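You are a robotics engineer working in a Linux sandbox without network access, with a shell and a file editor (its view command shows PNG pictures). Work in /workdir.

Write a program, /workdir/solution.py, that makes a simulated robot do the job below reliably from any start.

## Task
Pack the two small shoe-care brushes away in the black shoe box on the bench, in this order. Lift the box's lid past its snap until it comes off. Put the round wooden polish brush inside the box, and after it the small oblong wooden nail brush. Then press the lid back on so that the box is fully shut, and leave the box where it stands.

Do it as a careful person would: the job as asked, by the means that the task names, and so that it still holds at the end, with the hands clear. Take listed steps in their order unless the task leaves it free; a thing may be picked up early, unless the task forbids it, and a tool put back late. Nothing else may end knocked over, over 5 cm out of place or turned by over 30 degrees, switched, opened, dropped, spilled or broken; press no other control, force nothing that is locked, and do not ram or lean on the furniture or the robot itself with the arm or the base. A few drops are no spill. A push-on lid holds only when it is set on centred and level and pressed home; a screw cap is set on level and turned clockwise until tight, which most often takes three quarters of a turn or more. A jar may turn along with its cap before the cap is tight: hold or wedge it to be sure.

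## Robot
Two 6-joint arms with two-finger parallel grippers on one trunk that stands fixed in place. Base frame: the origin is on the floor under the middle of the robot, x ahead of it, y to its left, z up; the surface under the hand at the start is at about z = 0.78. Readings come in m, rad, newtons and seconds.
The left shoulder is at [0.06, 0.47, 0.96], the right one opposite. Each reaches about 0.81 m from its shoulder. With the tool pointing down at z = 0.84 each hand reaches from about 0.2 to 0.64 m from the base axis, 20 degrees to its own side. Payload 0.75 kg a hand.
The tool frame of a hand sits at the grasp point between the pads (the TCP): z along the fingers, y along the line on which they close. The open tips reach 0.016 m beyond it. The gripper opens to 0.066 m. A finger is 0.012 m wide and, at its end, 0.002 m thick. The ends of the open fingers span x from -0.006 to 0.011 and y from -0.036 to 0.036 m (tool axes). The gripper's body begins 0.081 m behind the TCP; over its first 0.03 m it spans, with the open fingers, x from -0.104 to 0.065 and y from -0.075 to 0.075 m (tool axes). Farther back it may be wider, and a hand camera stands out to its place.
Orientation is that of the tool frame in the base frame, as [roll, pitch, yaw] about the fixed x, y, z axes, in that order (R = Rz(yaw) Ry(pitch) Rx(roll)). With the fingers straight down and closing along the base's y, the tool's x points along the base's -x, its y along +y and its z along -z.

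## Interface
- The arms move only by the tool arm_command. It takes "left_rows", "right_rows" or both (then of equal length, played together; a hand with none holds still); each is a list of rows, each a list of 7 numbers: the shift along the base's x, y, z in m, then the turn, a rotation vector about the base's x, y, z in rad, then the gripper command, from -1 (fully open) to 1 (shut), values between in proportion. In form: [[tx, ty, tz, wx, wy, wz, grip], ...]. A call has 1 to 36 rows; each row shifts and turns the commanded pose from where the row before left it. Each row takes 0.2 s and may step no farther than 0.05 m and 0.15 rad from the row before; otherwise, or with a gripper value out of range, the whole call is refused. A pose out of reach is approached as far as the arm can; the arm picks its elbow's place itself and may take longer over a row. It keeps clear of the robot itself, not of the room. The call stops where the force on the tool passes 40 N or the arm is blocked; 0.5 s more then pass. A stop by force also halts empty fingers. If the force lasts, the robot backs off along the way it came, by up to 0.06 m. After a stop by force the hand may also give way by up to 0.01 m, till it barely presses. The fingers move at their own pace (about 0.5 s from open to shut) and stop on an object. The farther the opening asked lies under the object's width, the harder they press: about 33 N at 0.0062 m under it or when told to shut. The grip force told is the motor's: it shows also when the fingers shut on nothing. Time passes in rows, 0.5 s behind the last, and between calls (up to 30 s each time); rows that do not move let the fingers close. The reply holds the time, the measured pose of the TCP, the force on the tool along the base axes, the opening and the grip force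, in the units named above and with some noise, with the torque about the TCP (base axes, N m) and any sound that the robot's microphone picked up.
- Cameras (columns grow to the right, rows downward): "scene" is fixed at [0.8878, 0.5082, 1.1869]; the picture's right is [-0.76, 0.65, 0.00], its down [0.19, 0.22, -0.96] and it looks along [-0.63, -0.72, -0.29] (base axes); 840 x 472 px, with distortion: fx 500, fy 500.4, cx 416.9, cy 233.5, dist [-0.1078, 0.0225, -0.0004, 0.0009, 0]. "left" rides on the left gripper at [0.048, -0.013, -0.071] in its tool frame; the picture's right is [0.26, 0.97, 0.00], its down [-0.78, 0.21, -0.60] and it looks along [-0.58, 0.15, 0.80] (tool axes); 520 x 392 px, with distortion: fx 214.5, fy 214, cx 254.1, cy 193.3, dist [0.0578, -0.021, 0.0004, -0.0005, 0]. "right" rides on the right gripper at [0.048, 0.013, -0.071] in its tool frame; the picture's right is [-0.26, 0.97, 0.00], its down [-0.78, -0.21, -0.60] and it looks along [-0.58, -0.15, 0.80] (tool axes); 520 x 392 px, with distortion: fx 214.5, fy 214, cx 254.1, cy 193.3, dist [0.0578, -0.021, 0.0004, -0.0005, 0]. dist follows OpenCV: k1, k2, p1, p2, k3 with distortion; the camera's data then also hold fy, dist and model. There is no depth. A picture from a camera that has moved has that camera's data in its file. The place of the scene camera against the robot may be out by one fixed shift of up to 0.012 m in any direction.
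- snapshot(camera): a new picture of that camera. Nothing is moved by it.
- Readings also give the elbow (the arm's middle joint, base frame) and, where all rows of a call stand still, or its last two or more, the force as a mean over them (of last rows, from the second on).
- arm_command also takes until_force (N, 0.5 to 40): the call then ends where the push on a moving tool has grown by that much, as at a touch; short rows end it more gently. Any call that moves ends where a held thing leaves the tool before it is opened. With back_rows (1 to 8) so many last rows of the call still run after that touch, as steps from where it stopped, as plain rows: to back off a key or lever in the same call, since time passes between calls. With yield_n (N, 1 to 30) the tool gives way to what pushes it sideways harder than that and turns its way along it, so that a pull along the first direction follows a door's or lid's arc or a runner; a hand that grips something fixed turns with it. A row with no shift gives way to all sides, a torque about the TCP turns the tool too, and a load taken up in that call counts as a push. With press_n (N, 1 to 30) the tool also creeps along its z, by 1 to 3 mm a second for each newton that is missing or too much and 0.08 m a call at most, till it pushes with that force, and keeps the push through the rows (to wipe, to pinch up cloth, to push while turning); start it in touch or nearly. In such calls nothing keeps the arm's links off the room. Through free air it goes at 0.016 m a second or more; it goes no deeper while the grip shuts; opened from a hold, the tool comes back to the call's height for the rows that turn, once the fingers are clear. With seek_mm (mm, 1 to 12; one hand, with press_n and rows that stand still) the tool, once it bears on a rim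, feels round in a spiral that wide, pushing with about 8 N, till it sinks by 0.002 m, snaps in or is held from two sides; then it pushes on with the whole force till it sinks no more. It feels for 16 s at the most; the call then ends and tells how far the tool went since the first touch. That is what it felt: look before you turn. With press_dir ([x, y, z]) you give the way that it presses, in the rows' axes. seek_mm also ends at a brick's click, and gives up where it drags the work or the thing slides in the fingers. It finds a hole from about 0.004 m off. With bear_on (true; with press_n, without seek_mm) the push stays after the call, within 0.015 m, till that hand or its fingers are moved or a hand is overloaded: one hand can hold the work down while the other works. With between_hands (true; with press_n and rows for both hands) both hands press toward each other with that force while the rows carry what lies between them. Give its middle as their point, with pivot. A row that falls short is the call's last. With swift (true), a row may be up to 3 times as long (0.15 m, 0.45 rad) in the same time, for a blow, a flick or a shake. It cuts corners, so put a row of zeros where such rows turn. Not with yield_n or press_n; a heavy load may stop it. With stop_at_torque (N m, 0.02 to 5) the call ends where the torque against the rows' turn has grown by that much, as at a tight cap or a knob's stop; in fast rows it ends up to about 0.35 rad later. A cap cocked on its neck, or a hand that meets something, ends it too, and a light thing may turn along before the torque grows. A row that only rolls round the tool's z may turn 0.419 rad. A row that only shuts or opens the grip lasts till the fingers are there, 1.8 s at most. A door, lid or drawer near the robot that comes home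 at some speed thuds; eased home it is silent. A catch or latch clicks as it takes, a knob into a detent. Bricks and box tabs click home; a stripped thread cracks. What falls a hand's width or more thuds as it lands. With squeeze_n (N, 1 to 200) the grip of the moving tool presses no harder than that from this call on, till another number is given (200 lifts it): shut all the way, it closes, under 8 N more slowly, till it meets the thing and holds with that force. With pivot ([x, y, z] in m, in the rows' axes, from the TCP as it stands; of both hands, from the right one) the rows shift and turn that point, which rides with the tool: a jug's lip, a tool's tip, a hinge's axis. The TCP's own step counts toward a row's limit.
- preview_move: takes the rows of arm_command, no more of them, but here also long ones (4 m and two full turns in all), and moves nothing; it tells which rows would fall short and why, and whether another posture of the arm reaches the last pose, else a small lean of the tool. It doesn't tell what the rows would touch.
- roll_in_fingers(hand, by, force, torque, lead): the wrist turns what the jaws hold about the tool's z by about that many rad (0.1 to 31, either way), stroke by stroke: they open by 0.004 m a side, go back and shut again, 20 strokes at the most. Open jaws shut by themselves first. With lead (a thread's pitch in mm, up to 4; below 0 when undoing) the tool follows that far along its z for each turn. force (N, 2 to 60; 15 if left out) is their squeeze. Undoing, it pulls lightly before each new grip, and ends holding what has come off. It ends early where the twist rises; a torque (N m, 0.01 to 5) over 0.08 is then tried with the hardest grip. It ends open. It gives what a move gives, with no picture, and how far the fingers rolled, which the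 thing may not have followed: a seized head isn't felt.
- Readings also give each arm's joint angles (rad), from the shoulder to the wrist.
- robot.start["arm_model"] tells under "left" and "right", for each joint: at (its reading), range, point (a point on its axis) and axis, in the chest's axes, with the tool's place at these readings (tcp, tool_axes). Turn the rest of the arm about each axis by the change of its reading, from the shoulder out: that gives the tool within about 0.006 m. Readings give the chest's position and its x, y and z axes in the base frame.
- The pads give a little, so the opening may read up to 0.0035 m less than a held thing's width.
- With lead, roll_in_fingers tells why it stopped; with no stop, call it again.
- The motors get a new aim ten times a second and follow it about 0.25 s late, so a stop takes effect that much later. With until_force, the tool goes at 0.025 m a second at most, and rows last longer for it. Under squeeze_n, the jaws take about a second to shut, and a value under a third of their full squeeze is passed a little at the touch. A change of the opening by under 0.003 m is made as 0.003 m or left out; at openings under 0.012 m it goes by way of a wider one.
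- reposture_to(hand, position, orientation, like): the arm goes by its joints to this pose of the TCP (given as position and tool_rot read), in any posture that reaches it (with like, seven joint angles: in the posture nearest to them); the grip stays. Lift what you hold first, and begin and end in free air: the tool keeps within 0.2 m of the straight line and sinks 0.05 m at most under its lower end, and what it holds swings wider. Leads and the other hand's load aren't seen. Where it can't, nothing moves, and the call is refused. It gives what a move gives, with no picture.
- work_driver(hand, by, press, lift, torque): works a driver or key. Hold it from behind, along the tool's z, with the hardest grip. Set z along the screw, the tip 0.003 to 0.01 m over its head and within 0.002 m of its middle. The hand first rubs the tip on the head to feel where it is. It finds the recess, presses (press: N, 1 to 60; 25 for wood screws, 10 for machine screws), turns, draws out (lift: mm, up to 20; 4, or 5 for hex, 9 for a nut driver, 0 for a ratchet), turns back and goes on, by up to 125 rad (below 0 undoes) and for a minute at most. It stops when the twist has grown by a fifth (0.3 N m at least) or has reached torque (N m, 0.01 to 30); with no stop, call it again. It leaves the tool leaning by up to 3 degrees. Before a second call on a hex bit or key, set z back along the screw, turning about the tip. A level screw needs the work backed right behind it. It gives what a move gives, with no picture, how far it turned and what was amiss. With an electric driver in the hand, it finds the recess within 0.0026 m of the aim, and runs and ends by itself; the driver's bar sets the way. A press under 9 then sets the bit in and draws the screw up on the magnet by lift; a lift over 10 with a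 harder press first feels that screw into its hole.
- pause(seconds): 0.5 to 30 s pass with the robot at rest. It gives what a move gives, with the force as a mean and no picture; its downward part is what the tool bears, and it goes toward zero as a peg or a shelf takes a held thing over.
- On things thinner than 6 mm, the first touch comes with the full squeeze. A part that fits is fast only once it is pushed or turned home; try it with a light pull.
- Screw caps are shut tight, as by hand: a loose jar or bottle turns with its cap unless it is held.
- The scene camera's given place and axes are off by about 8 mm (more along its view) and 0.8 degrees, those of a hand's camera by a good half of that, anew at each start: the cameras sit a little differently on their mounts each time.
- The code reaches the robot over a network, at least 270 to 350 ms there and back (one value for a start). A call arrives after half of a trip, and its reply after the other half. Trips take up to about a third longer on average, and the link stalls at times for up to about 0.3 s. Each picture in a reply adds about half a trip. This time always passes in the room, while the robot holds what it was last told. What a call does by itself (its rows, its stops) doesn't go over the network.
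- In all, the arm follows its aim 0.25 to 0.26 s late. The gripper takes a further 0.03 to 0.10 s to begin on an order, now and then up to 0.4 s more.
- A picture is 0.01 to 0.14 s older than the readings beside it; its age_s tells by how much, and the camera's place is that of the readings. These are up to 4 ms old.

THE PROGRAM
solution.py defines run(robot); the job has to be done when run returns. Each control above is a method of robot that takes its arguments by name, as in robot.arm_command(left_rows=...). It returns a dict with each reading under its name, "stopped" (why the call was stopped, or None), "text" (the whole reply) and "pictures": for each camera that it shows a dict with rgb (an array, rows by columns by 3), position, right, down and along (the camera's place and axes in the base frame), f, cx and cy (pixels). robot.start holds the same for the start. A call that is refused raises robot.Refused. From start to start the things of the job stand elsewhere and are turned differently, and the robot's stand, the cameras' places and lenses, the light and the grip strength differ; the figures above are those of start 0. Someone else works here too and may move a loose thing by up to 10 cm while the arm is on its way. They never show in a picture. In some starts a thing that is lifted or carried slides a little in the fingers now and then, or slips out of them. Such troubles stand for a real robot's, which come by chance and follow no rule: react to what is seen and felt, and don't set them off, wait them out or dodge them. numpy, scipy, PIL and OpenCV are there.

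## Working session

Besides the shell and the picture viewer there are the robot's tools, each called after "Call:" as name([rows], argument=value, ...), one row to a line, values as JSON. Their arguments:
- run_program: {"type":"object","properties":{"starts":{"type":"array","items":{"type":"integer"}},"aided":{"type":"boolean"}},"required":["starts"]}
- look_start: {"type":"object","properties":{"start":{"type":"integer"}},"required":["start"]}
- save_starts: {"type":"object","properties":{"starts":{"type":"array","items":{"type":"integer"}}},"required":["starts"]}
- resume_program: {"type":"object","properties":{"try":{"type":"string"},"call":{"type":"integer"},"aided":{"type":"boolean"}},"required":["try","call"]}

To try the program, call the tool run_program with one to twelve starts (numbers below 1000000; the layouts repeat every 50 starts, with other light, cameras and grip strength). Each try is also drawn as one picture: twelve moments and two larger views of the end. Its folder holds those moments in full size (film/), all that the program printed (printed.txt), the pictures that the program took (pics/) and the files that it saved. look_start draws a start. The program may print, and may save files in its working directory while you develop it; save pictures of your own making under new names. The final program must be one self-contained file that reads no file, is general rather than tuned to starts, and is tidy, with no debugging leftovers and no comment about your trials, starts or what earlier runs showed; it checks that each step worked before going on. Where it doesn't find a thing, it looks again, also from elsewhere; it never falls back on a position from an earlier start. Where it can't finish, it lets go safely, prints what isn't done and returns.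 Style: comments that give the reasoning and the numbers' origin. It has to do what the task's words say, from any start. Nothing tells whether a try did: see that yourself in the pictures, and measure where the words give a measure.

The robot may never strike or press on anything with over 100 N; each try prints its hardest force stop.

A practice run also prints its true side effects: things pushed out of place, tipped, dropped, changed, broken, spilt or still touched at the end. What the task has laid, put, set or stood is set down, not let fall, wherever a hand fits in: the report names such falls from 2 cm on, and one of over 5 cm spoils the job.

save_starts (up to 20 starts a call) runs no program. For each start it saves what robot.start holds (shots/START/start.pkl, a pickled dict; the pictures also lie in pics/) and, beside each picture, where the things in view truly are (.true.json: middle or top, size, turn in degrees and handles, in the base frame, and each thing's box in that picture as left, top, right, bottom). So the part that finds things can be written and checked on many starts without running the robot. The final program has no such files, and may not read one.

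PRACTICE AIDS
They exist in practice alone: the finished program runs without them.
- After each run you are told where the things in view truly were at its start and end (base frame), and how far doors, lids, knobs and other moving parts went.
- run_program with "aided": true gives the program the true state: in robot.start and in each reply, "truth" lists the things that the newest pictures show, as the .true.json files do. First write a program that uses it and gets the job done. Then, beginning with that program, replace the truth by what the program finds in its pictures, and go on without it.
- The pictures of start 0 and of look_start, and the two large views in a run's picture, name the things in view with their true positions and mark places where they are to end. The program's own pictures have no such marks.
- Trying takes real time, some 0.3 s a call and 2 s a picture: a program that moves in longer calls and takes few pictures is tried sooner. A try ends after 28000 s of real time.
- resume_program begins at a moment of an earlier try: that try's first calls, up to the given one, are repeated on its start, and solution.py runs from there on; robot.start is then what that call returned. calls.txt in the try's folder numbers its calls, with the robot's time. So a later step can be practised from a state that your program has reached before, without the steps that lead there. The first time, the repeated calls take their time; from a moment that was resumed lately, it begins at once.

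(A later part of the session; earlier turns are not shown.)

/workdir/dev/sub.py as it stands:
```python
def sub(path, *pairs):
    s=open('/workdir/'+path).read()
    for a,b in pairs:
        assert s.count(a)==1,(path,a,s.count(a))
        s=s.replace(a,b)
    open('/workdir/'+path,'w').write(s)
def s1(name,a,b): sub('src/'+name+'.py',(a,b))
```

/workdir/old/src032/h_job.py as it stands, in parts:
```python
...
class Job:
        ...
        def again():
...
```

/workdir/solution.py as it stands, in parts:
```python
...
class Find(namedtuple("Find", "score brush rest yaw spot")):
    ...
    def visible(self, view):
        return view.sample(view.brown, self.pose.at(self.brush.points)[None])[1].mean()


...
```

```bash
cd /workdir; cat src/h_job.py
```

```text
# ---------------------------------------------------------------- the job

def at_tip(point, R):
    """The hand pose that puts the middle of the finger ends at a point."""
    return Pose(np.asarray(point) - R @ TIP, R)


def slanting(degrees, closing):
    """Tool axes for fingers that point along +y, so many degrees downward."""
    return tool_axes(turn(X, -degrees) @ Y, closing)


def inward(side):
    """Tool axes for fingers that come down at 45 degrees onto the box's left (1) or right (-1) end."""
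    return tool_axes([0, -side, -1], side * X)


def raised(pose):
    """The pose at the height at which a hand, and what it holds, pass over the box and its lid."""
    return pose.shifted(Z * max(1.0 - pose.p[2], 0))


def pinch(depth):
    """The right hand's pose, in the lid's frame, with its lower finger so far under the right end.

    Slanted by 8 degrees, the upper finger gets past the lid's rounded edge even when the box's
    wall lets the lower one only 0.004 m under the skirt.
    """
    return Pose([0, -LID[1] / 2 - 0.0125 + depth, 0.003], slanting(8, Z))


# How high the fingers bear on the box's end walls: the lid's skirt ends 0.084 m up, and the round
# brush, which may stand close by, 0.062 m.
WALL_HOLD = 0.068
# The lid is too wide for the fingers but for that pinch, and on the bench it would leave no edge
# to get under. So once it is off it is laid astride the box, and slid aside till its middle is
# 0.02 m short of the box's end: there it still rests by itself.
SET_DOWN, ASIDE = 0.03, 0.13
# The skirt clears the walls by only 0.001 m, less than the hand can aim. So the lid comes down
# rolled, its near skirt well outside the near wall, and nudges the box with it till the two lie
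# flush. Still nudging, it is rolled level, so that the far skirt drops just outside its wall,
# and then draws the box back. Each stage holds the arguments of `holding_lid`.
FUNNEL = [(-0.014, 0.022, 5, 9, 1), (-0.014, -0.003, 5, 9, 1), (0.006, -0.003, 5, 9, 1),
          (0.011, -0.011, 5.3, 0, 1), (0.006, -0.019, 6.5, 0, 0.5), (0.0, -0.029, 6.5, 0, 0)]
# Where the left camera sees all of the box between and above its fingers, in the box's frame.
OVERVIEW = Pose([-0.1, 0.08, 0.3], leaning(-20, 0, 0))
# Where it sees nearly all of the bench to the left of the box, and spots all over that part (in
# the box's frame) for closer looks.
LOOKOUT = Pose([0.25, 0.2, 1.04], DOWN)
SPOTS = [(0.12, 0.24), (-0.06, 0.24), (0.1, 0.42), (-0.12, 0.4), (0.19, 0.08), (-0.18, 0.1), (0.0, 0.55)]


def on_bench(point, margin):
    """Whether a point lies on the part of the bench that the left hand can get near."""
    return 0.22 - margin < point[0] < 0.8 + margin and -0.3 - margin < point[1] < 0.55 + margin


class Job:
    def __init__(self, robot):
        self.body = Body(robot)
        self.left, self.right = self.body.arms
        self.eyes = Eyes(self.body)
        self.lost = True        # whether the box has to be searched for
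        self.stand = None       # where the box stood before it was first touched
        self.been_off = False   # whether the lid has been seen clear of the box
        self.squeezes = [16, 20, 16, 22]    # for the tries at the snap (N); each shifts the box a little
        self.packed = {}        # the brushes in the box, with their poses in its frame
        self.lifted = set()     # the brushes that have been lifted and not set down since
        self.picked_at = None
        self.failed_grips = []
        self.random = np.random.default_rng(0)

    @property
    def box(self):
        return self.eyes.box

    @property
    def lid(self):
        return self.eyes.lid

    @property
    def strayed(self):
        """How far the box stands to the right of where it stood; known to about 0.01 m."""
        return self.box.inverse().at(self.stand.p)[1]

    @property
    def snapped(self):
        """The snap pops as it gives, and is heard again as it takes."""
        return self.body.sounds.rfind("snap") >= self.body.sounds.rfind("pop")

    def shoot(self, *arms):
        return [self.eyes.shoot(arm) for arm in arms or self.body.arms]

    def travel(self, goals):
        """Take hands to their goals by way of a safe height."""
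        self.body.move({arm: arm.route(raised(arm.pose), raised(goal), goal) for arm, goal in goals.items()},
                       step=0.04, swing=0.14)

    def draw_back(self, *arms):
        """Take hands that reach in from the side away from the box, gently at first."""
        for way, step in ((0.015, 0.004), (0.045, 0.02)):
            self.body.move({arm: arm.pose.shifted(-way * unit(arm.pose.R[:, 2] * [1, 1, 0])) for arm in arms},
                           step=step, touching=True)
        self.eyes.box_may_have_moved(0.008, 0.04)
        for arm in arms:
            arm.gap = FULL_OPENING

    # ------------------------------------------------------------ the box

    def find_box(self):
        """Search the bench for the box, then take a closer look from beside where it seems to be."""
        first = self.box is None
        pictures = self.body.robot.start["pictures"]
        shots = [self.eyes.shoot(arm, pictures[arm.side]) for arm in self.body.arms] if first else self.shoot()
        for x, y, z in ((-0.12, 0.35, 0.23), (-0.2, 0.2, 0.3), (-0.1, 0.26, 0.33)):
            # Without a sight of it, the cameras look over the middle of the arms' reach.
            middle = self.box.p if self.eyes.find_box(shots) else np.array([0.5, 0, BENCH])
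            self.travel({arm: Pose(middle + [x, side * y, z], leaning(0, 10, 0))
                         for arm, side in zip(self.body.arms, (1, -1))})
            shots = shots[-2:] + self.shoot()
            # Beside the box the fingers stand out against the bare bench.
            for arm in self.body.arms:
                if arm not in self.eyes.mounted and not arm.load:
                    self.eyes.fit_mount([shot for shot in shots if shot.arm is arm])
            if self.eyes.find_box(shots) and len(self.eyes.mounted) == 2:
                self.lost = False
                return
        raise Setback("the shoe box was not found")

    def check_box(self):
        if not self.eyes.look(self.shoot()):
            self.lost = True
            raise Setback("the box is not where it was")

    def pry(self, squeeze):
        """Work the lid's right end up past the snap.

        The box is lighter than the snap is strong, so it must be held down, and its walls can
        only be held by friction. The hands squeeze it from its ends just under the lid's skirt.
        The right hand then rolls about its far finger, which stays put on the wall, so that its
        near finger rises under the skirt.
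        """
        left, right = self.body.arms
        pry_R = turn(Z, 3) @ slanting(25, -X)      # turned a little, so that the far finger bears

        def poses(gap, lift=0.0):
            # The far finger is in line with the left hand, or the squeeze would turn the box.
            return {left: self.box * at_tip([0.003, BOX[1] / 2 + 0.002 + gap, WALL_HOLD + gap], inward(1)),
                    right: self.box * at_tip([-0.013, -BOX[1] / 2 - gap, 0.066 + lift + gap / 3], pry_R)}

        self.travel(poses(0.06))
        self.check_box()
        left.gap, right.gap = 0.0, 0.03
        try:
            self.body.move(poses(0.015), step=0.015)
            self.check_box()
            self.stand = self.stand or self.box
            self.body.settle(poses(0.003), step=0.006, within=0.0015)
            push = {left: -squeeze * self.box.R[:, 1], right: squeeze * self.box.R[:, 1]}
            self.body.move({left: left.pose, right: poses(-0.002)[right]}, least=8, push=push, rest=2)
            start = poses(-0.002, 0.008)[right]
            self.body.move({right: start}, least=3, push=push, rest=1)
            far_tip = start.at([0.002, -0.016, TIP[2]])
            rolled = [start.turned(turn(self.box.R[:, 1], angle), far_tip) for angle in range(0, 55, 6)]
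            for k in (3, 6, 9):
                self.body.move({right: rolled[k - 2:k + 1]}, least=2, push=push, rest=1)
            # Rolled as far as the hand may go, the fingers spread to lift the rest of the way.
            for gap in (0.037, 0.044, 0.05):
                if self.snapped:
                    self.body.set_gap(right, gap)
            right.gap = 0.03
            self.body.move({right: rolled[6].shifted(-0.012 * Z)}, least=5, push={right: 0.6 * push[right]})
        finally:
            self.draw_back(left, right)

    def push_box(self, way):
        """Push the box so far to the left, low on an end wall; open fingers keep it from turning."""
        arm, side = (self.left, 1) if way < 0 else (self.right, -1)

        def pose(gap):
            return self.box * at_tip([0, side * (BOX[1] / 2 + gap), WALL_HOLD + max(gap, 0)], inward(side))

        self.travel({arm: pose(0.05)})
        self.check_box()
        try:
            self.body.move({arm: [pose(0.01), pose(0.0), pose(-abs(way))]}, step=0.008, touching=True)
            self.eyes.box = self.box * Pose(way * Y)
        finally:
            self.draw_back(arm)

    def make_room(self, spot):
        """Push the open box to the right for a while, from before a brush that is out of reach behind it.

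        The leaning hand needs the box's left end 0.05 m past the brush. Another 0.15 m to the
        right of the lid's end the bench is still bare.
        """
        way = max(min(self.box.inverse().at(spot)[1] - BOX[1] / 2 - 0.05, -0.03), self.strayed - 0.15)
        if way < -0.015:
            self.body.move({self.right: raised(self.right.pose)})
            self.push_box(way)

    def bring_box_back(self):
        """Push the open box back to the left, while the left hand waits aside with its brush.

        The lid hangs over the right wall, so the right hand pushes on the inside of the left one.
        It comes in steeply, to keep its camera off the lid, and leans more as it reaches out.
        """
        right, waiting = self.right, raised(self.right.pose)

        def pose(gap, height=0.095, lean=20):
            return self.box * at_tip([0, BOX[1] / 2 - WALL - gap, height], leaning(50, -lean, 0))

        # What is beyond the arm's reach is made up once the box is shut.
        ends = {way: pose(-way, lean=30) for way in np.arange(self.strayed, 0.02, -0.005)}
        way = next((way for way, end in ends.items() if reaches(right, end.p, end.R)), None)
        if way is None:
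            return
        self.travel({self.left: self.stand * Pose([-0.08, 0.38, 0.16], DOWN)})
        try:
            self.travel({right: pose(0.016, 0.19)})
            self.check_box()
            right.gap = 0.0
            self.body.settle({right: pose(0.016, 0.135)}, step=0.015)
            self.body.move({right: [pose(0.016), pose(0.0), pose(-way, lean=30)]}, step=0.008, touching=True)
            self.eyes.box = self.box * Pose(way * Y)
        finally:
            off_wall = right.pose.shifted(0.005 * (Z - self.box.R[:, 1]))
            self.body.move({right: [off_wall, raised(off_wall)]}, step=0.012, touching=True)
            self.eyes.box_may_have_moved(0.01, 0.06)
            right.gap = FULL_OPENING
            self.travel({right: waiting})

    # ------------------------------------------------------------ the lid

    def find_lid(self):
        """See how the lid lies on the box."""
        beside = SHUT * pinch(-0.07 - max(shift_of(self.lid), 0)).shifted(0.02 * Z)
        self.travel({self.left: self.left.within_reach(self.box * OVERVIEW, ahead=0.2), self.right: self.box * beside})
        # A lid that has slipped out of the fingers may lie on the rim anyhow.
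        askew = [Pose([x, y, BOX[2] + LID[2] / 4], turn(Z, yaw) @ turn(X, 5))
                 for x, y, yaw in itertools.product((-0.035, 0, 0.035), (-0.09, -0.045, 0), (-15, 0, 15))]
        askew += [Pose([0, 0, BOX[2] + 0.005], turn(X, pitch) @ turn(Y, roll))
                  for pitch, roll in itertools.product((-5, 0, 5), (-8, 8))]
        half_turn = Pose(R=turn(Z, 180))
        guided = [SHUT, *map(astride, (0, SET_DOWN, 0.08, ASIDE)), half_turn * astride(0.01) * half_turn, self.lid]
        sight = self.eyes.look_for_lid(self.shoot(), guided, guided + askew)
        if not sight:
            self.lost = True
            raise Setback("the lid is not seen on the box")
        # Where the box's walls hold the lid, they tell its pose better than the pictures do.
        self.eyes.lid = next(pose for pose in (SHUT, astride(shift_of(sight.lid)), sight.lid)
                             if lies_like(sight.lid, pose))

    def pinch_lid(self):
        right = self.right
        overhang = -BOX[1] / 2 - self.lid.at([0, -LID[1] / 2, -LID[2] / 2])[1]
        # The soft arm is told to go 0.004 m into the wall, so that the finger just gets there.
        # Pressed harder, it would wedge the box against the far skirt and lift it along.
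        depth = min(overhang + 0.004, 0.014)

        def pose(depth):
            return self.box * self.lid * pinch(depth)

        self.body.move({right: pose(-0.016)}, step=0.015)
        self.check_box()
        self.body.settle({right: pose(-0.002)}, step=0.006)
        self.body.move({right: pose(depth)}, step=0.003, touching=True, rest=1)
        self.eyes.box_may_have_moved(0.003, 0.01)
        self.check_box()
        self.body.set_gap(right, 0.0)
        if not 0.028 < right.opening < 0.042 or self.snapped:
            raise Setback("the lid is not loose between the fingers")
        # The pads set the lid's height and roll in the hand, but not its place across them.
        across = (pose(0).inverse() * right.pose).p @ pinch(0).R[0]
        right.load = pinch(min(depth, overhang)).shifted(across * X).inverse()

    def let_lid_go(self):
        """Open the right hand and lower it till the lid's end hangs midway between the fingers.

        A finger that still touched would drag the lid along, so the hand leaves down its slope.
        """
        self.body.set_gap(self.right, FULL_OPENING)
        height = BENCH + self.lid.at([0, -LID[1] / 2, 0])[2] + 0.002
        free = Pose([*self.right.pose.p[:2], height], self.box.R @ slanting(10, Z))
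        self.body.move({self.right: [free, free.shifted(self.box.R @ [0, -0.025, -0.004])]},
                       step=0.005, swing=0.06, touching=True)

    def holding_lid(self, x, z, pitch, roll, yaw):
        """The right hand's pose that has the lid's underside so far across and above the right wall."""
        if not self.right.load:
            raise Setback("the lid has slipped out")
        R = turn(Z, yaw) @ turn(X, pitch) @ turn(Y, -roll)
        lid = Pose([x, -BOX[1] / 2, BOX[2] + z] - R @ [0, SET_DOWN - BOX[1] / 2, -LID[2] / 2], R)
        return self.box * lid * self.right.load.inverse()

    def guide_lid_down(self):
        """Hold the lid clear of the box, look, and bring it down; tell whether its skirts went past the rim."""
        right = self.right
< truncated lines 301-346 >
...to its place; the other end then drops over the rim."""
        arm = self.left if side > 0 else self.right
        end = self.lid.at([0, side * LID[1] / 2, 0])
        # Pushed low on its skirt, the lid drops most readily.
        home = np.array([0, side * LID[1] / 2, max(end[2] - 0.004, SHUT.p[2] - 0.01)])

        def pose(point):
            return self.box * at_tip(point, inward(side))

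        self.travel({arm: pose(end + [0, side * 0.04, 0.02])})
        self.check_box()
        arm.gap = 0.0
        try:
            self.body.settle({arm: pose(end + side * 0.014 * Y)}, step=0.01)
            # The slanting fingers touch 0.004 m ahead of their middle.
            self.body.move({arm: [pose(end + side * 0.004 * Y), pose(home + side * 0.002 * Y)]},
                           step=0.006, touching=True)
            # Tilted, the lid only just spans the box. So the fingers go down to the wall, and up it
            # again to lift the skirt by about 0.01 m, which lets the other end clear the rim.
            way = [(0.005, 0), (0.005, -0.026), (-0.005, -0.026), (-0.005, -0.006)]
            self.body.move({arm: [arm.pose.shifted(self.box.R @ [0, side * y, z]) for y, z in way]},
                           step=0.005, touching=True, rest=2)
        finally:
            self.draw_back(arm)

    def press_lid(self):
        """Press on the lid's middle, harder each time, till the snap is heard to take."""
        right = self.right

        def pose(height):
            # Leaning away from the shoulder, the hand gets there with the elbow well bent.
            return self.box * at_tip([0, 0, SHUT.p[2] + LID[2] / 2 + height], leaning(45, -30, 0))

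        right.gap = 0.0
        self.travel({self.left: self.box * Pose([-0.12, 0.27, 0.28], DOWN), right: pose(0.03)})
        try:
            # The hand's height is only known to 0.01 m, which is worth 20 N either way.
            for force in range(0, 49, 8):
                self.body.move({right: pose(0.004)}, step=0.006, least=3, push={right: -force * Z}, rest=3)
                # The snap takes from about 8 N on; some more makes sure that the lid is right down.
                if right.force[2] > (14 if self.snapped else 30):
                    break
        finally:
            self.body.move({right: pose(0.05)}, step=0.01, touching=True)
            self.eyes.box_may_have_moved(0.005, 0.02)
            right.gap = FULL_OPENING

    def lay_lid_astride(self):
        """Lift the lid and lay it down anew; if its right end stands up on the rim, push it over first."""
        if shift_of(self.lid) < -0.003 or self.lid.R[2, 1] < -0.05:
            self.push_lid(1)
        else:
            self.lift_lid()

    def open_box(self):
        for _ in range(5):
            while self.snapped:
                if not self.squeezes:
                    raise Setback("the lid's snap does not give")
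                self.pry(self.squeezes.pop(0))
            self.find_lid()
            if self.been_off and shift_of(self.lid) > ASIDE - 0.012:
                return
            if self.been_off and lies_astride(self.lid):
                self.slide_lid_aside()
            else:
                self.lay_lid_astride()
        raise Setback("the lid does not come aside")

    def close_box(self):
        pushes = 0
        for _ in range(8):
            self.find_lid()
            if self.lid is SHUT and not self.snapped:
                self.press_lid()
            elif self.lid is SHUT:
                # The light box gives way a little to each push on it.
                if abs(self.strayed) < 0.022:
                    return
                self.push_box(np.clip(self.strayed, -0.06, 0.06))
            elif pushes < 3 and (lies_astride(self.lid) or shift_of(self.lid) > 2 * SET_DOWN):
                self.push_lid(-1)
                pushes += 1
            else:
                self.lay_lid_astride()
                pushes = 0
        raise Setback("the lid does not shut")

    # ------------------------------------------------------------ the brushes

    def left_view(self):
        shots = self.shoot(self.left)
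        self.eyes.look(shots)
        view = self.eyes.view(shots[0])
        view.cover((self.box * self.lid).at(LID_PART[0]), 3)
        return view

    def bench_view(self):
        view = self.left_view()
        view.cover(self.box.at(BOX_PART[0]), 3)
        return view

    def see_in_box(self, brush):
        """Whether the brush shows in the box; its pose is noted."""
        before = len(self.packed) - (brush in self.packed)
        x, y, _ = self.packed[brush].at(brush.middle) if brush in self.packed else 0.08 * Y
        spot, tried = self.box.at([np.clip(x, -0.07, 0.07), np.clip(y, 0.02, 0.13), 0.03]), []
        for _ in range(3):
            tried.append(self.eyes.viewpoint(self.left, spot, tried))
            self.travel({self.left: tried[-1]})
            view = self.left_view()
            view.free &= view.mask(self.box.at(cuboid([*BOX[:2] - 0.016, 0], BOX[2] * Z)), 1)
            finds = find_brushes(view, True, lambda point, margin: over_box(self.box, point, margin))
            own = [find for find in finds if find.brush is brush]
            if own:
                self.packed[brush] = self.box.inverse() * own[0].pose
            # Leaning on a wall or on the other one, a brush may be taken for the wrong kind.
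            if own or len(finds) > before > 0:
                return True
        return False

    def search(self, brush):
        """Look for a brush on the bench, going close to whatever may be it.

        Returns the find, posts for the other brush and posts for the clutter round it, or None.
        """
        hints, examined, others = [], [], []
        # Scattered a little, the spots give each search other views.
        spots = [self.box.at([*self.random.normal(spot, 0.02), 0.02]) for spot in SPOTS]
        self.travel({self.left: LOOKOUT})
        while True:
            view = self.bench_view()
            finds = find_brushes(view, False, on_bench)
            others += [find for find in finds if find.score > 0.66]
            for find in sorted(finds, key=lambda find: (find.brush is brush, find.score), reverse=True):
                # Partly hidden, the nail brush's end can pass for the round brush. So only a view
                # that is aimed at it is believed, and not against a better match of the other kind.
                rivals = [other.score for other in others
                          if other.brush is not find.brush and apart(other.spot, find.spot) < 0.035]
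                sure = (examined and apart(find.spot, examined[-1]) < 0.04
                        and find.score > max([0.66, *rivals]) and find.visible(view) > 0.75)
                if sure and find.brush is brush:
                    posts = [post for other in others if apart(other.spot, find.spot) > 0.035
                             for post in posts_for(other.brush, other.pose)]
                    return find, posts, clutter(view, find)
                if not sure and all(apart(find.spot, other) > 0.03 for other in examined + hints):
                    hints.insert(0 if find.brush is brush else len(hints), find.middle)
            if not (hints or spots):
                return None
            examined.append((hints or spots).pop(0))
            self.travel({self.left: self.eyes.viewpoint(self.left, examined[-1])})

    def places(self, gap):
        posts = [post for brush, pose in self.packed.items() for post in posts_for(brush, self.box * pose)]
        # With the bench raised to the rim, nothing can be planned to straddle a wall.
        return Places(self.left, Ground(self.box, self.lid, posts, around=BOX[2]), gap)

    def plan_grip(self, find, posts, guessed, places):
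        """The best grip, and by how many degrees the closing fingers will turn the brush."""
        # A far brush that lies crosswise can only be gripped askew, and then at its middle.
        central = find._replace(rest=find.rest._replace(grips=find.rest.grips[:1]))
        # Clutter is only guessed from its outline, so it must not rule out every grip.
        for skew, others in itertools.product((0, -30, 30), (posts + guessed, posts)):
            turned = central._replace(yaw=find.yaw + skew) if skew else find
            grip = best_grip(self.left, turned, Ground(self.box, self.lid, others), places, self.failed_grips)
            if grip:
                return grip, skew
        if over_box(self.box, find.spot, 0.12):
            self.make_room(find.spot)
        raise Setback(f"the {find.brush.name} cannot be reached")

    def see_again(self, find):
        """Look at a brush from nearer by; return the view and the bettered find."""
        view = self.bench_view()
        new = follow(view, False, find, 0.025)
        # A picture tells nothing along its line of sight, so the least shift that fits it is
        # taken. The hand's height is about twice as sure as its place over the bench.
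        weights = np.array([1, 1, 2])
        ray, shift = unit(weights * (new.middle - view.camera.p)), weights * (new.spot - find.spot)
        shift = (shift - ray * (ray @ shift)) / weights
        # Bare bench scores up to 0.45; a brush against a busy background, from 0.5.
        if new.score < 0.47 * max(new.visible(view), 0.5) or np.linalg.norm(shift) > 0.015:
            raise Setback(f"the {find.brush.name} is not where it was")
        return view, new._replace(spot=find.spot + shift)

    def pick(self, find, posts, guessed):
        """Grip a brush, looking again at each stage of the way down, and lift it."""
        left, width = self.left, find.rest.width
        places = self.places(width + 0.012)
        grip, _ = self.plan_grip(find, posts, guessed, places)
        try:
            self.travel({left: hovering(grip, 0.055)})
            view, find = self.see_again(find)
            grip, skew = self.plan_grip(find, posts, guessed + clutter(view, find), places)
            self.body.move({left: left.route(hovering(grip, 0.025))}, step=0.015)
            _, close = self.see_again(find)
            grip = grip.shifted(close.middle - find.middle)
            left.gap = FULL_OPENING if skew else min(width + 0.024, FULL_OPENING)
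            self.body.settle({left: [hovering(grip, 0.0), grip]}, step=0.008, within=0.003)
            self.body.set_gap(left, 0.0)
            if abs(left.opening - width) > 0.008:
                self.body.set_gap(left, FULL_OPENING)
                raise Setback(f"the fingers missed the {find.brush.name}")
            left.load, self.picked_at = left.pose.inverse() * close._replace(yaw=close.yaw + skew).pose, left.pose
            self.lifted.add(find.brush)
            self.body.move({left: left.pose.shifted(0.04 * Z)}, step=0.012)
        except Setback:
            self.failed_grips.append(grip)
            raise

    def put(self, brush):
        """Set the held brush down in the box."""
        left, held = self.left, self.left.load
        if not held:
            raise Setback(f"the {brush.name} has slipped out")
        gap = left.opening + 0.014
        place = self.box.inverse() * self.places(gap).best(brush, held)
        # A long move may end 0.02 m low; the brush still has to pass well over the rim.
        hang = -(held.at(brush.points) @ place.R[2]).min()
        above = Pose([*place.p[:2], BOX[2] + 0.045 + max(hang, 0.045)], place.R)
        try:
            self.travel({left: self.box * above})
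            self.check_box()
            self.body.settle({left: self.box * above}, within=0.003)
            self.body.move({left: self.box * place.shifted(0.015 * Z)}, step=0.012)
            # The stretched arm stops some millimetres short, and a light touch does no harm.
            for beyond in (0.004, 0.009):
                if left.pose.p[2] > BENCH + place.p[2]:
                    self.body.move({left: self.box * place.shifted(-beyond * Z)}, step=0.005, touching=True)
            self.body.set_gap(left, gap)
            self.lifted.discard(brush)
        finally:
            # Let go or slipped, a brush that left the hand over the box has most likely gone inside.
            if not left.load and over_box(self.box, left.pose.at(held.p)):
                self.packed[brush] = self.box.inverse() * left.pose * held
            self.body.move({left: raised(left.pose)}, step=0.015, touching=True)
            self.eyes.box_may_have_moved(0.008, 0.03)

    def pack(self, brush):
        left = self.left
        if not left.load:
            left.gap = FULL_OPENING
            found = self.search(brush)
            if not found:
                # In the box it may lie out of sight, under the lid or behind a wall.
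                if brush in self.packed or (self.picked_at and self.see_in_box(brush)):
                    return
                raise Setback(f"the {brush.name} was not found")
            self.packed.pop(brush, None)
            self.pick(*found)
        self.bring_box_back()
        self.put(brush)
        left.gap = FULL_OPENING
        if not self.see_in_box(brush):
            raise Setback(f"the {brush.name} is not seen in the box")

    # ------------------------------------------------------------ the whole

    def insist(self, step):
        """Try a step till it works, each time from what is then seen; tell whether it did."""
        for _ in range(10):
            try:
                if self.lost:
                    self.find_box()
                step()
                return True
            # A picture that shows nothing of use can also make a fit break down.
            except (Setback, self.body.robot.Refused, ValueError, IndexError, cv2.error) as setback:
                print(f"Setback: {setback}")
        return False

    def leave(self):
        """Put back a brush that is still held, and take both hands clear."""
        if self.left.load:
            self.travel({self.left: self.picked_at.shifted(0.02 * Z)})
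            self.body.move({self.left: self.picked_at}, step=0.005, touching=True)
            self.body.set_gap(self.left, FULL_OPENING)
        self.body.move({arm: raised(arm.pose) for arm in self.body.arms})

    def work(self):
        steps = [("take the lid off", self.open_box),
                 (f"put the {ROUND.name} in", lambda: self.pack(ROUND)),
                 (f"put the {NAIL.name} in", lambda: self.pack(NAIL)),
                 ("press the lid back on", self.close_box)]
        while steps and self.insist(steps[0][1]):
            steps.pop(0)
        self.lost = False
        self.insist(self.leave)
        # The hand does not fit down to a brush that lies flat in the box, so that one stays as it fell.
        undone = ([name for name, _ in steps]
                  or [f"set the {brush.name} down (it slipped and fell into the box)" for brush in self.lifted])
        print("Not done: " + "; ".join(undone) if undone else "Done.")


def run(robot):
    Job(robot).work()
```

```bash
cd /workdir; sed -n 296,350p src/h_job.py; cat src/a_geom.py | head -40
```

```text
        return self.box * lid * self.right.load.inverse()

    def guide_lid_down(self):
        """Hold the lid clear of the box, look, and bring it down; tell whether its skirts went past the rim."""
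        right = self.right
        self.body.move({right: self.holding_lid(-0.008, 0.038, *FUNNEL[0][2:])}, step=0.008, swing=0.03, touching=True)
        self.eyes.box_may_have_moved(0.005, 0.015)
        sight = self.eyes.look_for_lid(self.shoot(), [None], [None])
        if sight and right.load:
            self.been_off, right.load = True, sight.lid
        self.body.settle({right: self.holding_lid(*FUNNEL[0])}, step=0.008, swing=0.03)
        for stage in FUNNEL[1:-1]:
            self.body.move({right: self.holding_lid(*stage)}, step=0.004, swing=0.02, touching=True)
        # A free hand ends within 0.003 m of its goal. A skirt on the rim holds it up by twice that,
        # and pressing on would lever the lid out of the fingers.
        return right.pose.p[2] < self.holding_lid(*FUNNEL[-2]).p[2] + 0.0045

    def lift_lid(self):
        """Lift the loose lid clear of the box, and lay it astride."""
        right = self.right
        try:
            self.pinch_lid()
            # The far end droops in the pinch, and would jam on the box if it lagged behind.
            lifted = right.pose.turned(turn(self.box.R[:, 0], 4), right.pose.p)
            lifted.p[2] = BENCH + BOX[2] + 0.05
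            self.body.move({right: lifted}, step=0.008, swing=0.03, touching=True)
            if any(self.guide_lid_down() for _ in range(3)):
                self.body.move({right: self.holding_lid(*FUNNEL[-1])}, step=0.004, swing=0.02, touching=True)
            self.eyes.lid = astride(SET_DOWN)
            self.let_lid_go()
        finally:
            self.body.set_gap(right, FULL_OPENING)
            self.draw_back(right)

    def slide_lid_aside(self):
        right = self.right
        try:
            self.pinch_lid()
            start, shift = right.pose, shift_of(self.lid)
            goal = start.shifted(self.box.R @ [0, shift - ASIDE, 0.002])
            # A lid that slips on the way is let go just as carefully, and then looked at anew.
            with contextlib.suppress(Setback):
                self.body.move({right: goal}, step=0.008, touching=True)
            self.eyes.lid = astride(shift + apart(start.p, right.pose.p))
            self.let_lid_go()
        finally:
            self.body.set_gap(right, FULL_OPENING)
            self.draw_back(right)

    def push_lid(self, side):
        """Push the lid's left (1) or right (-1) end to its place; the other end then drops over the rim."""
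        arm = self.left if side > 0 else self.right
        end = self.lid.at([0, side * LID[1] / 2, 0])
        # Pushed low on its skirt, the lid drops most readily.
        home = np.array([0, side * LID[1] / 2, max(end[2] - 0.004, SHUT.p[2] - 0.01)])
"""Pack the round polish brush and then the nail brush into the black shoe box.

1. Both hands squeeze the box from its ends, and the right one pries the lid past its snap.
2. The right hand lifts the lid clear, lays it astride the box and slides it aside.
3. The left hand finds each brush, and sets it down in the box's open half.
4. The right hand pushes the lid home and presses it till the snap takes.

The hands are read several degrees off, so their cameras keep measuring them against the box's
outline. Each step is checked by eye, ear or the fingers' opening, and done again if it failed.
Lengths are in m. The box's frame has its origin under the box's middle, x across and y to the left.
"""
import contextlib
import copy
import itertools
from collections import namedtuple

import cv2
import numpy as np
from scipy.interpolate import NearestNDInterpolator
from scipy.ndimage import gaussian_filter1d
from scipy.spatial.transform import Rotation

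X, Y, Z = np.eye(3)


def unit(v):
    return np.asarray(v, float) / np.linalg.norm(v)


def units(vectors):
    return vectors / np.linalg.norm(vectors, axis=-1, keepdims=True)


def dots(a, b):
    return np.sum(a * b, -1)


def apart(a, b):
    return np.linalg.norm(a[:2] - b[:2])
```

```bash
cd /workdir; cat > /tmp/ed.py <<'EOF'
from sub import s1 as sub
sub('h_job', '''        # Bare bench scores up to 0.45; a brush against a busy background, from 0.5.
        if new.score < 0.47 * max(new.visible(view), 0.5) or np.linalg.norm(shift) > 0.015:
''', '''        # Bare bench scores up to 0.45, but its best match falls anywhere. Pale wood on a pale bench
        # may score as little as 0.3, which is believed only right where the brush is expected.
        least = 0.3 if np.linalg.norm(shift) < 0.007 else 0.47
        if new.score < least * max(new.visible(view), 0.5) or np.linalg.norm(shift) > 0.015:
''')
sub('a_geom', '''3. The left hand finds each brush, and sets it down in the box's open half.
''', '''3. The left hand finds each brush, and sets it down in the box's open half. Only if a brush has
   come to lie out of reach behind the box, the box is slid aside for the grip and back again.
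''')
EOF
cd dev; PYTHONPATH=. python3 /tmp/ed.py; cd ..; cat src/*.py > solution.py; awk 'length>120' solution.py; python3 -m py_compile solution.py; grep -n -i "debug\|trial\|start [0-9]\|log(\|open(\|imwrite\|truth" solution.py; cp solution.py old/final_d.py; wc -l solution.py
```

```text
51:def log(matrix):
81:        return np.r_[self.p - other.p, log(self.R @ other.R.T)]
117:        self.tool_model = chest * Pose(model["tcp"], exp(log(np.array(model["tool_axes"]).T)))
338:    return Pose(picture["position"], exp(log(axes)))
748:    light, saturation = np.log(red + green + 20), 1 - blue / (red + 5)
1015:                            + 0.001 * np.linalg.norm(log(R @ arm.pose.R.T))
1875 solution.py
```

Call:
run_program(starts=[5026,5014,5044,5041,5042,5043,5045,5046,5047,5048,5049,5025])

```text
start 5026: the program ran to its end; ended at 287 s after 140 calls; force stops 0; side effects: none; picture: runs/065_start5026/film.png
truly, at the start (base frame, m): shoe box middle [0.46, -0.1, 0.838], turned -90.0 degrees; round polish brush middle [0.608, 0.08, 0.811], turned -22.0 degrees; nail brush middle [0.36, 0.191, 0.797], turned -147.0 degrees; box lid middle [0.46, -0.1, 0.882], turned -90.0 degrees
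truly, at the end (base frame, m): shoe box middle [0.456, -0.098, 0.838], turned -90.0 degrees; box lid middle [0.456, -0.098, 0.882], turned -90.0 degrees
Done.

start 5014: the program ran to its end; ended at 404 s after 184 calls; force stops 0; side effects: round polish brush was let fall 4 cm into its place; picture: runs/065_start5014/film.png
truly, at the start (base frame, m): shoe box middle [0.51, -0.15, 0.838], turned -90.0 degrees; round polish brush middle [0.605, 0.058, 0.811], turned 24.0 degrees; nail brush middle [0.572, 0.17, 0.797], turned -169.0 degrees; box lid middle [0.51, -0.15, 0.882], turned -90.0 degrees
truly, at the end (base frame, m): shoe box middle [0.512, -0.143, 0.838], turned -89.0 degrees; box lid middle [0.512, -0.143, 0.882], turned -88.0 degrees
truly, parts that move: left bench drawer slides from 0 (shut) to 320 (open) mm: 0 at the start, 0 to 0 on the way, 0 at the end; right bench drawer slides from 0 (shut) to 320 (open) mm: 0 at the start, 0 to 0 on the way, 0 at the end
Setback: stopped in row 6 (left hand): the held thing left the tool
Setback: the round polish brush cannot be reached
Done.

start 5044: the program ran to its end; ended at 277 s after 137 calls; force stops 0; side effects: round polish brush was let fall 3 cm into its place; picture: runs/065_start5044/film.png
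truly, at the start (base frame, m): shoe box middle [0.51, -0.1, 0.838], turned -90.0 degrees; round polish brush middle [0.639, 0.173, 0.811], turned -170.0 degrees; nail brush middle [0.382, 0.187, 0.797], turned -77.0 degrees; box lid middle [0.51, -0.1, 0.882], turned -90.0 degrees; crumb of dried mud middle [0.565, -0.77, 0.786], turned -50.0 degrees; crumb of dried mud middle [0.556, -0.847, 0.787], turned 30.0 degrees; crumb of dried mud middle [0.577, -0.819, 0.785], turned -10.0 degrees
truly, at the end (base frame, m): shoe box middle [0.511, -0.096, 0.838], turned -88.0 degrees; box lid middle [0.511, -0.096, 0.882], turned -88.0 degrees
truly, parts that move: left bench drawer slides from 0 (shut) to 320 (open) mm: 0 at the start, 0 to 0 on the way, 0 at the end
Done.

start 5041: the program ran to its end; ended at 286 s after 140 calls; force stops 0; side effects: nail brush was let fall 3 cm into its place; picture: runs/065_start5041/film.png
truly, at the start (base frame, m): shoe box middle [0.46, -0.15, 0.838], turned -90.0 degrees; round polish brush middle [0.547, 0.113, 0.811], turned 29.0 degrees; nail brush middle [0.306, 0.105, 0.797], turned 12.0 degrees; box lid middle [0.46, -0.15, 0.882], turned -90.0 degrees
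truly, at the end (base frame, m): shoe box middle [0.462, -0.153, 0.838], turned -90.0 degrees; box lid middle [0.462, -0.153, 0.882], turned -90.0 degrees; right bench drawer middle [0.447, -0.56, 0.672], slid to 0.0 (shut 0.0, open 0.32); left bench drawer middle [0.448, 0.1, 0.672], slid to 0.0 (shut 0.0, open 0.32)
truly, parts that move: right bench drawer slides from 0 (shut) to 320 (open) mm: 0 at the start, 0 to 0 on the way, 0 at the end; left bench drawer slides from 0 (shut) to 320 (open) mm: 0 at the start, 0 to 0 on the way, 0 at the end
Done.

start 5042: the program ran to its end; ended at 311 s after 142 calls; force stops 0; side effects: none; picture: runs/065_start5042/film.png
truly, at the start (base frame, m): shoe box middle [0.46, -0.15, 0.838], turned -90.0 degrees; round polish brush middle [0.538, 0.078, 0.811], turned -124.0 degrees; nail brush middle [0.44, 0.218, 0.797], turned -69.0 degrees; box lid middle [0.46, -0.15, 0.882], turned -90.0 degrees
truly, at the end (base frame, m): shoe box middle [0.463, -0.146, 0.838], turned -90.0 degrees; box lid middle [0.463, -0.146, 0.882], turned -90.0 degrees
truly, parts that move: left bench drawer slides from 0 (shut) to 320 (open) mm: 0 at the start, 0 to 0 on the way, 0 at the end
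Done.

start 5043: the program ran to its end; ended at 285 s after 140 calls; force stops 0; side effects: none; picture: runs/065_start5043/film.png
truly, at the start (base frame, m): shoe box middle [0.46, -0.1, 0.838], turned -90.0 degrees; round polish brush middle [0.64, 0.123, 0.811], turned 113.0 degrees; nail brush middle [0.464, 0.198, 0.797], turned 105.0 degrees; box lid middle [0.46, -0.1, 0.882], turned -90.0 degrees
truly, at the end (base frame, m): shoe box middle [0.467, -0.1, 0.838], turned -90.0 degrees; box lid middle [0.467, -0.1, 0.883], turned -90.0 degrees
Done.

start 5045: the program ran to its end; ended at 286 s after 138 calls; force stops 0; side effects: none; picture: runs/065_start5045/film.png
truly, at the start (base frame, m): shoe box middle [0.46, -0.05, 0.838], turned -90.0 degrees; round polish brush middle [0.485, 0.217, 0.811], turned -25.0 degrees; nail brush middle [0.356, 0.287, 0.797], turned -2.0 degrees; box lid middle [0.46, -0.05, 0.882], turned -90.0 degrees
truly, at the end (base frame, m): shoe box middle [0.456, -0.052, 0.838], turned -89.0 degrees; box lid middle [0.456, -0.052, 0.882], turned -89.0 degrees
Done.

start 5046: the program ran to its end; ended at 312 s after 148 calls; force stops 0; side effects: none; picture: runs/065_start5046/film.png
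truly, at the start (base frame, m): shoe box middle [0.46, -0.1, 0.838], turned -90.0 degrees; round polish brush middle [0.56, 0.241, 0.811], turned -49.0 degrees; nail brush middle [0.413, 0.158, 0.797], turned 99.0 degrees; box lid middle [0.46, -0.1, 0.882], turned -90.0 degrees
truly, at the end (base frame, m): shoe box middle [0.466, -0.087, 0.838], turned -90.0 degrees; box lid middle [0.466, -0.087, 0.882], turned -90.0 degrees
Setback: the round polish brush is not where it was
Done.

start 5047: the program ran to its end; ended at 319 s after 150 calls; force stops 0; side effects: none; picture: runs/065_start5047/film.png
truly, at the start (base frame, m): shoe box middle [0.46, -0.1, 0.838], turned -90.0 degrees; round polish brush middle [0.628, 0.156, 0.811], turned -165.0 degrees; nail brush middle [0.416, 0.274, 0.797], turned 139.0 degrees; box lid middle [0.46, -0.1, 0.882], turned -90.0 degrees
truly, at the end (base frame, m): shoe box middle [0.465, -0.088, 0.838], turned -91.0 degrees; box lid middle [0.465, -0.088, 0.882], turned -91.0 degrees
Setback: the box is not where it was
Done.

start 5048: the program ran to its end; ended at 280 s after 139 calls; force stops 0; side effects: none; picture: runs/065_start5048/film.png
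truly, at the start (base frame, m): shoe box middle [0.46, -0.15, 0.838], turned -90.0 degrees; round polish brush middle [0.568, 0.05, 0.811], turned 31.0 degrees; nail brush middle [0.395, 0.161, 0.797], turned 145.0 degrees; box lid middle [0.46, -0.15, 0.882], turned -90.0 degrees
truly, at the end (base frame, m): shoe box middle [0.458, -0.151, 0.838], turned -90.0 degrees; box lid middle [0.458, -0.151, 0.883], turned -90.0 degrees
Done.

start 5049: the program ran to its end; ended at 283 s after 140 calls; force stops 0; side effects: none; picture: runs/065_start5049/film.png
truly, at the start (base frame, m): shoe box middle [0.46, -0.15, 0.838], turned -90.0 degrees; round polish brush middle [0.563, 0.145, 0.811], turned 47.0 degrees; nail brush middle [0.435, 0.187, 0.797], turned -137.0 degrees; box lid middle [0.46, -0.15, 0.882], turned -90.0 degrees
truly, at the end (base frame, m): shoe box middle [0.46, -0.147, 0.838], turned -90.0 degrees; box lid middle [0.46, -0.147, 0.882], turned -90.0 degrees
Done.

start 5025: the program ran to its end; ended at 301 s after 142 calls; force stops 0; side effects: none; picture: runs/065_start5025/film.png
truly, at the start (base frame, m): shoe box middle [0.51, -0.1, 0.838], turned -90.0 degrees; round polish brush middle [0.607, 0.2, 0.811], turned -89.0 degrees; nail brush middle [0.348, 0.258, 0.797], turned -109.0 degrees; box lid middle [0.51, -0.1, 0.882], turned -90.0 degrees
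truly, at the end (base frame, m): shoe box middle [0.513, -0.097, 0.838], turned -89.0 degrees; box lid middle [0.513, -0.097, 0.882], turned -89.0 degrees
truly, parts that move: right bench drawer slides from 0 (shut) to 320 (open) mm: 0 at the start, 0 to 0 on the way, 0 at the end; left bench drawer slides from 0 (shut) to 320 (open) mm: 0 at the start, 0 to 0 on the way, 0 at the end
Done.
```

```bash
cd /workdir; python3 dev/inbox.py 065; cat dev/inbox.py
```

```text
# the last lone left picture of each try (the look into the box)
import sys,glob,os,cv2,numpy as np
ims=[]
for d in sorted(glob.glob('/workdir/runs/%s_start*'%sys.argv[1])):
    P=sorted(os.path.basename(f) for f in glob.glob(d+'/pics/*.png'))
    lone=[p for p in P if 'left' in p and not {'%03d_right.png'%(int(p[:3])+k) for k in (1,2)}&set(P) and int(p[:3])]
    im=cv2.imread(d+'/pics/'+lone[-1]); im=(255*(im/255.)**0.6).astype(np.uint8)
    im=cv2.resize(im,None,fx=.75,fy=.75,interpolation=cv2.INTER_AREA)
    cv2.putText(im,d.split('_')[-1],(4,16),0,0.55,(0,255,255),1); ims.append(im)
while len(ims)%4: ims.append(ims[0]*0)
cv2.imwrite('/workdir/dev/o.png',np.vstack([np.hstack(ims[i:i+4]) for i in range(0,len(ims),4)]))
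```

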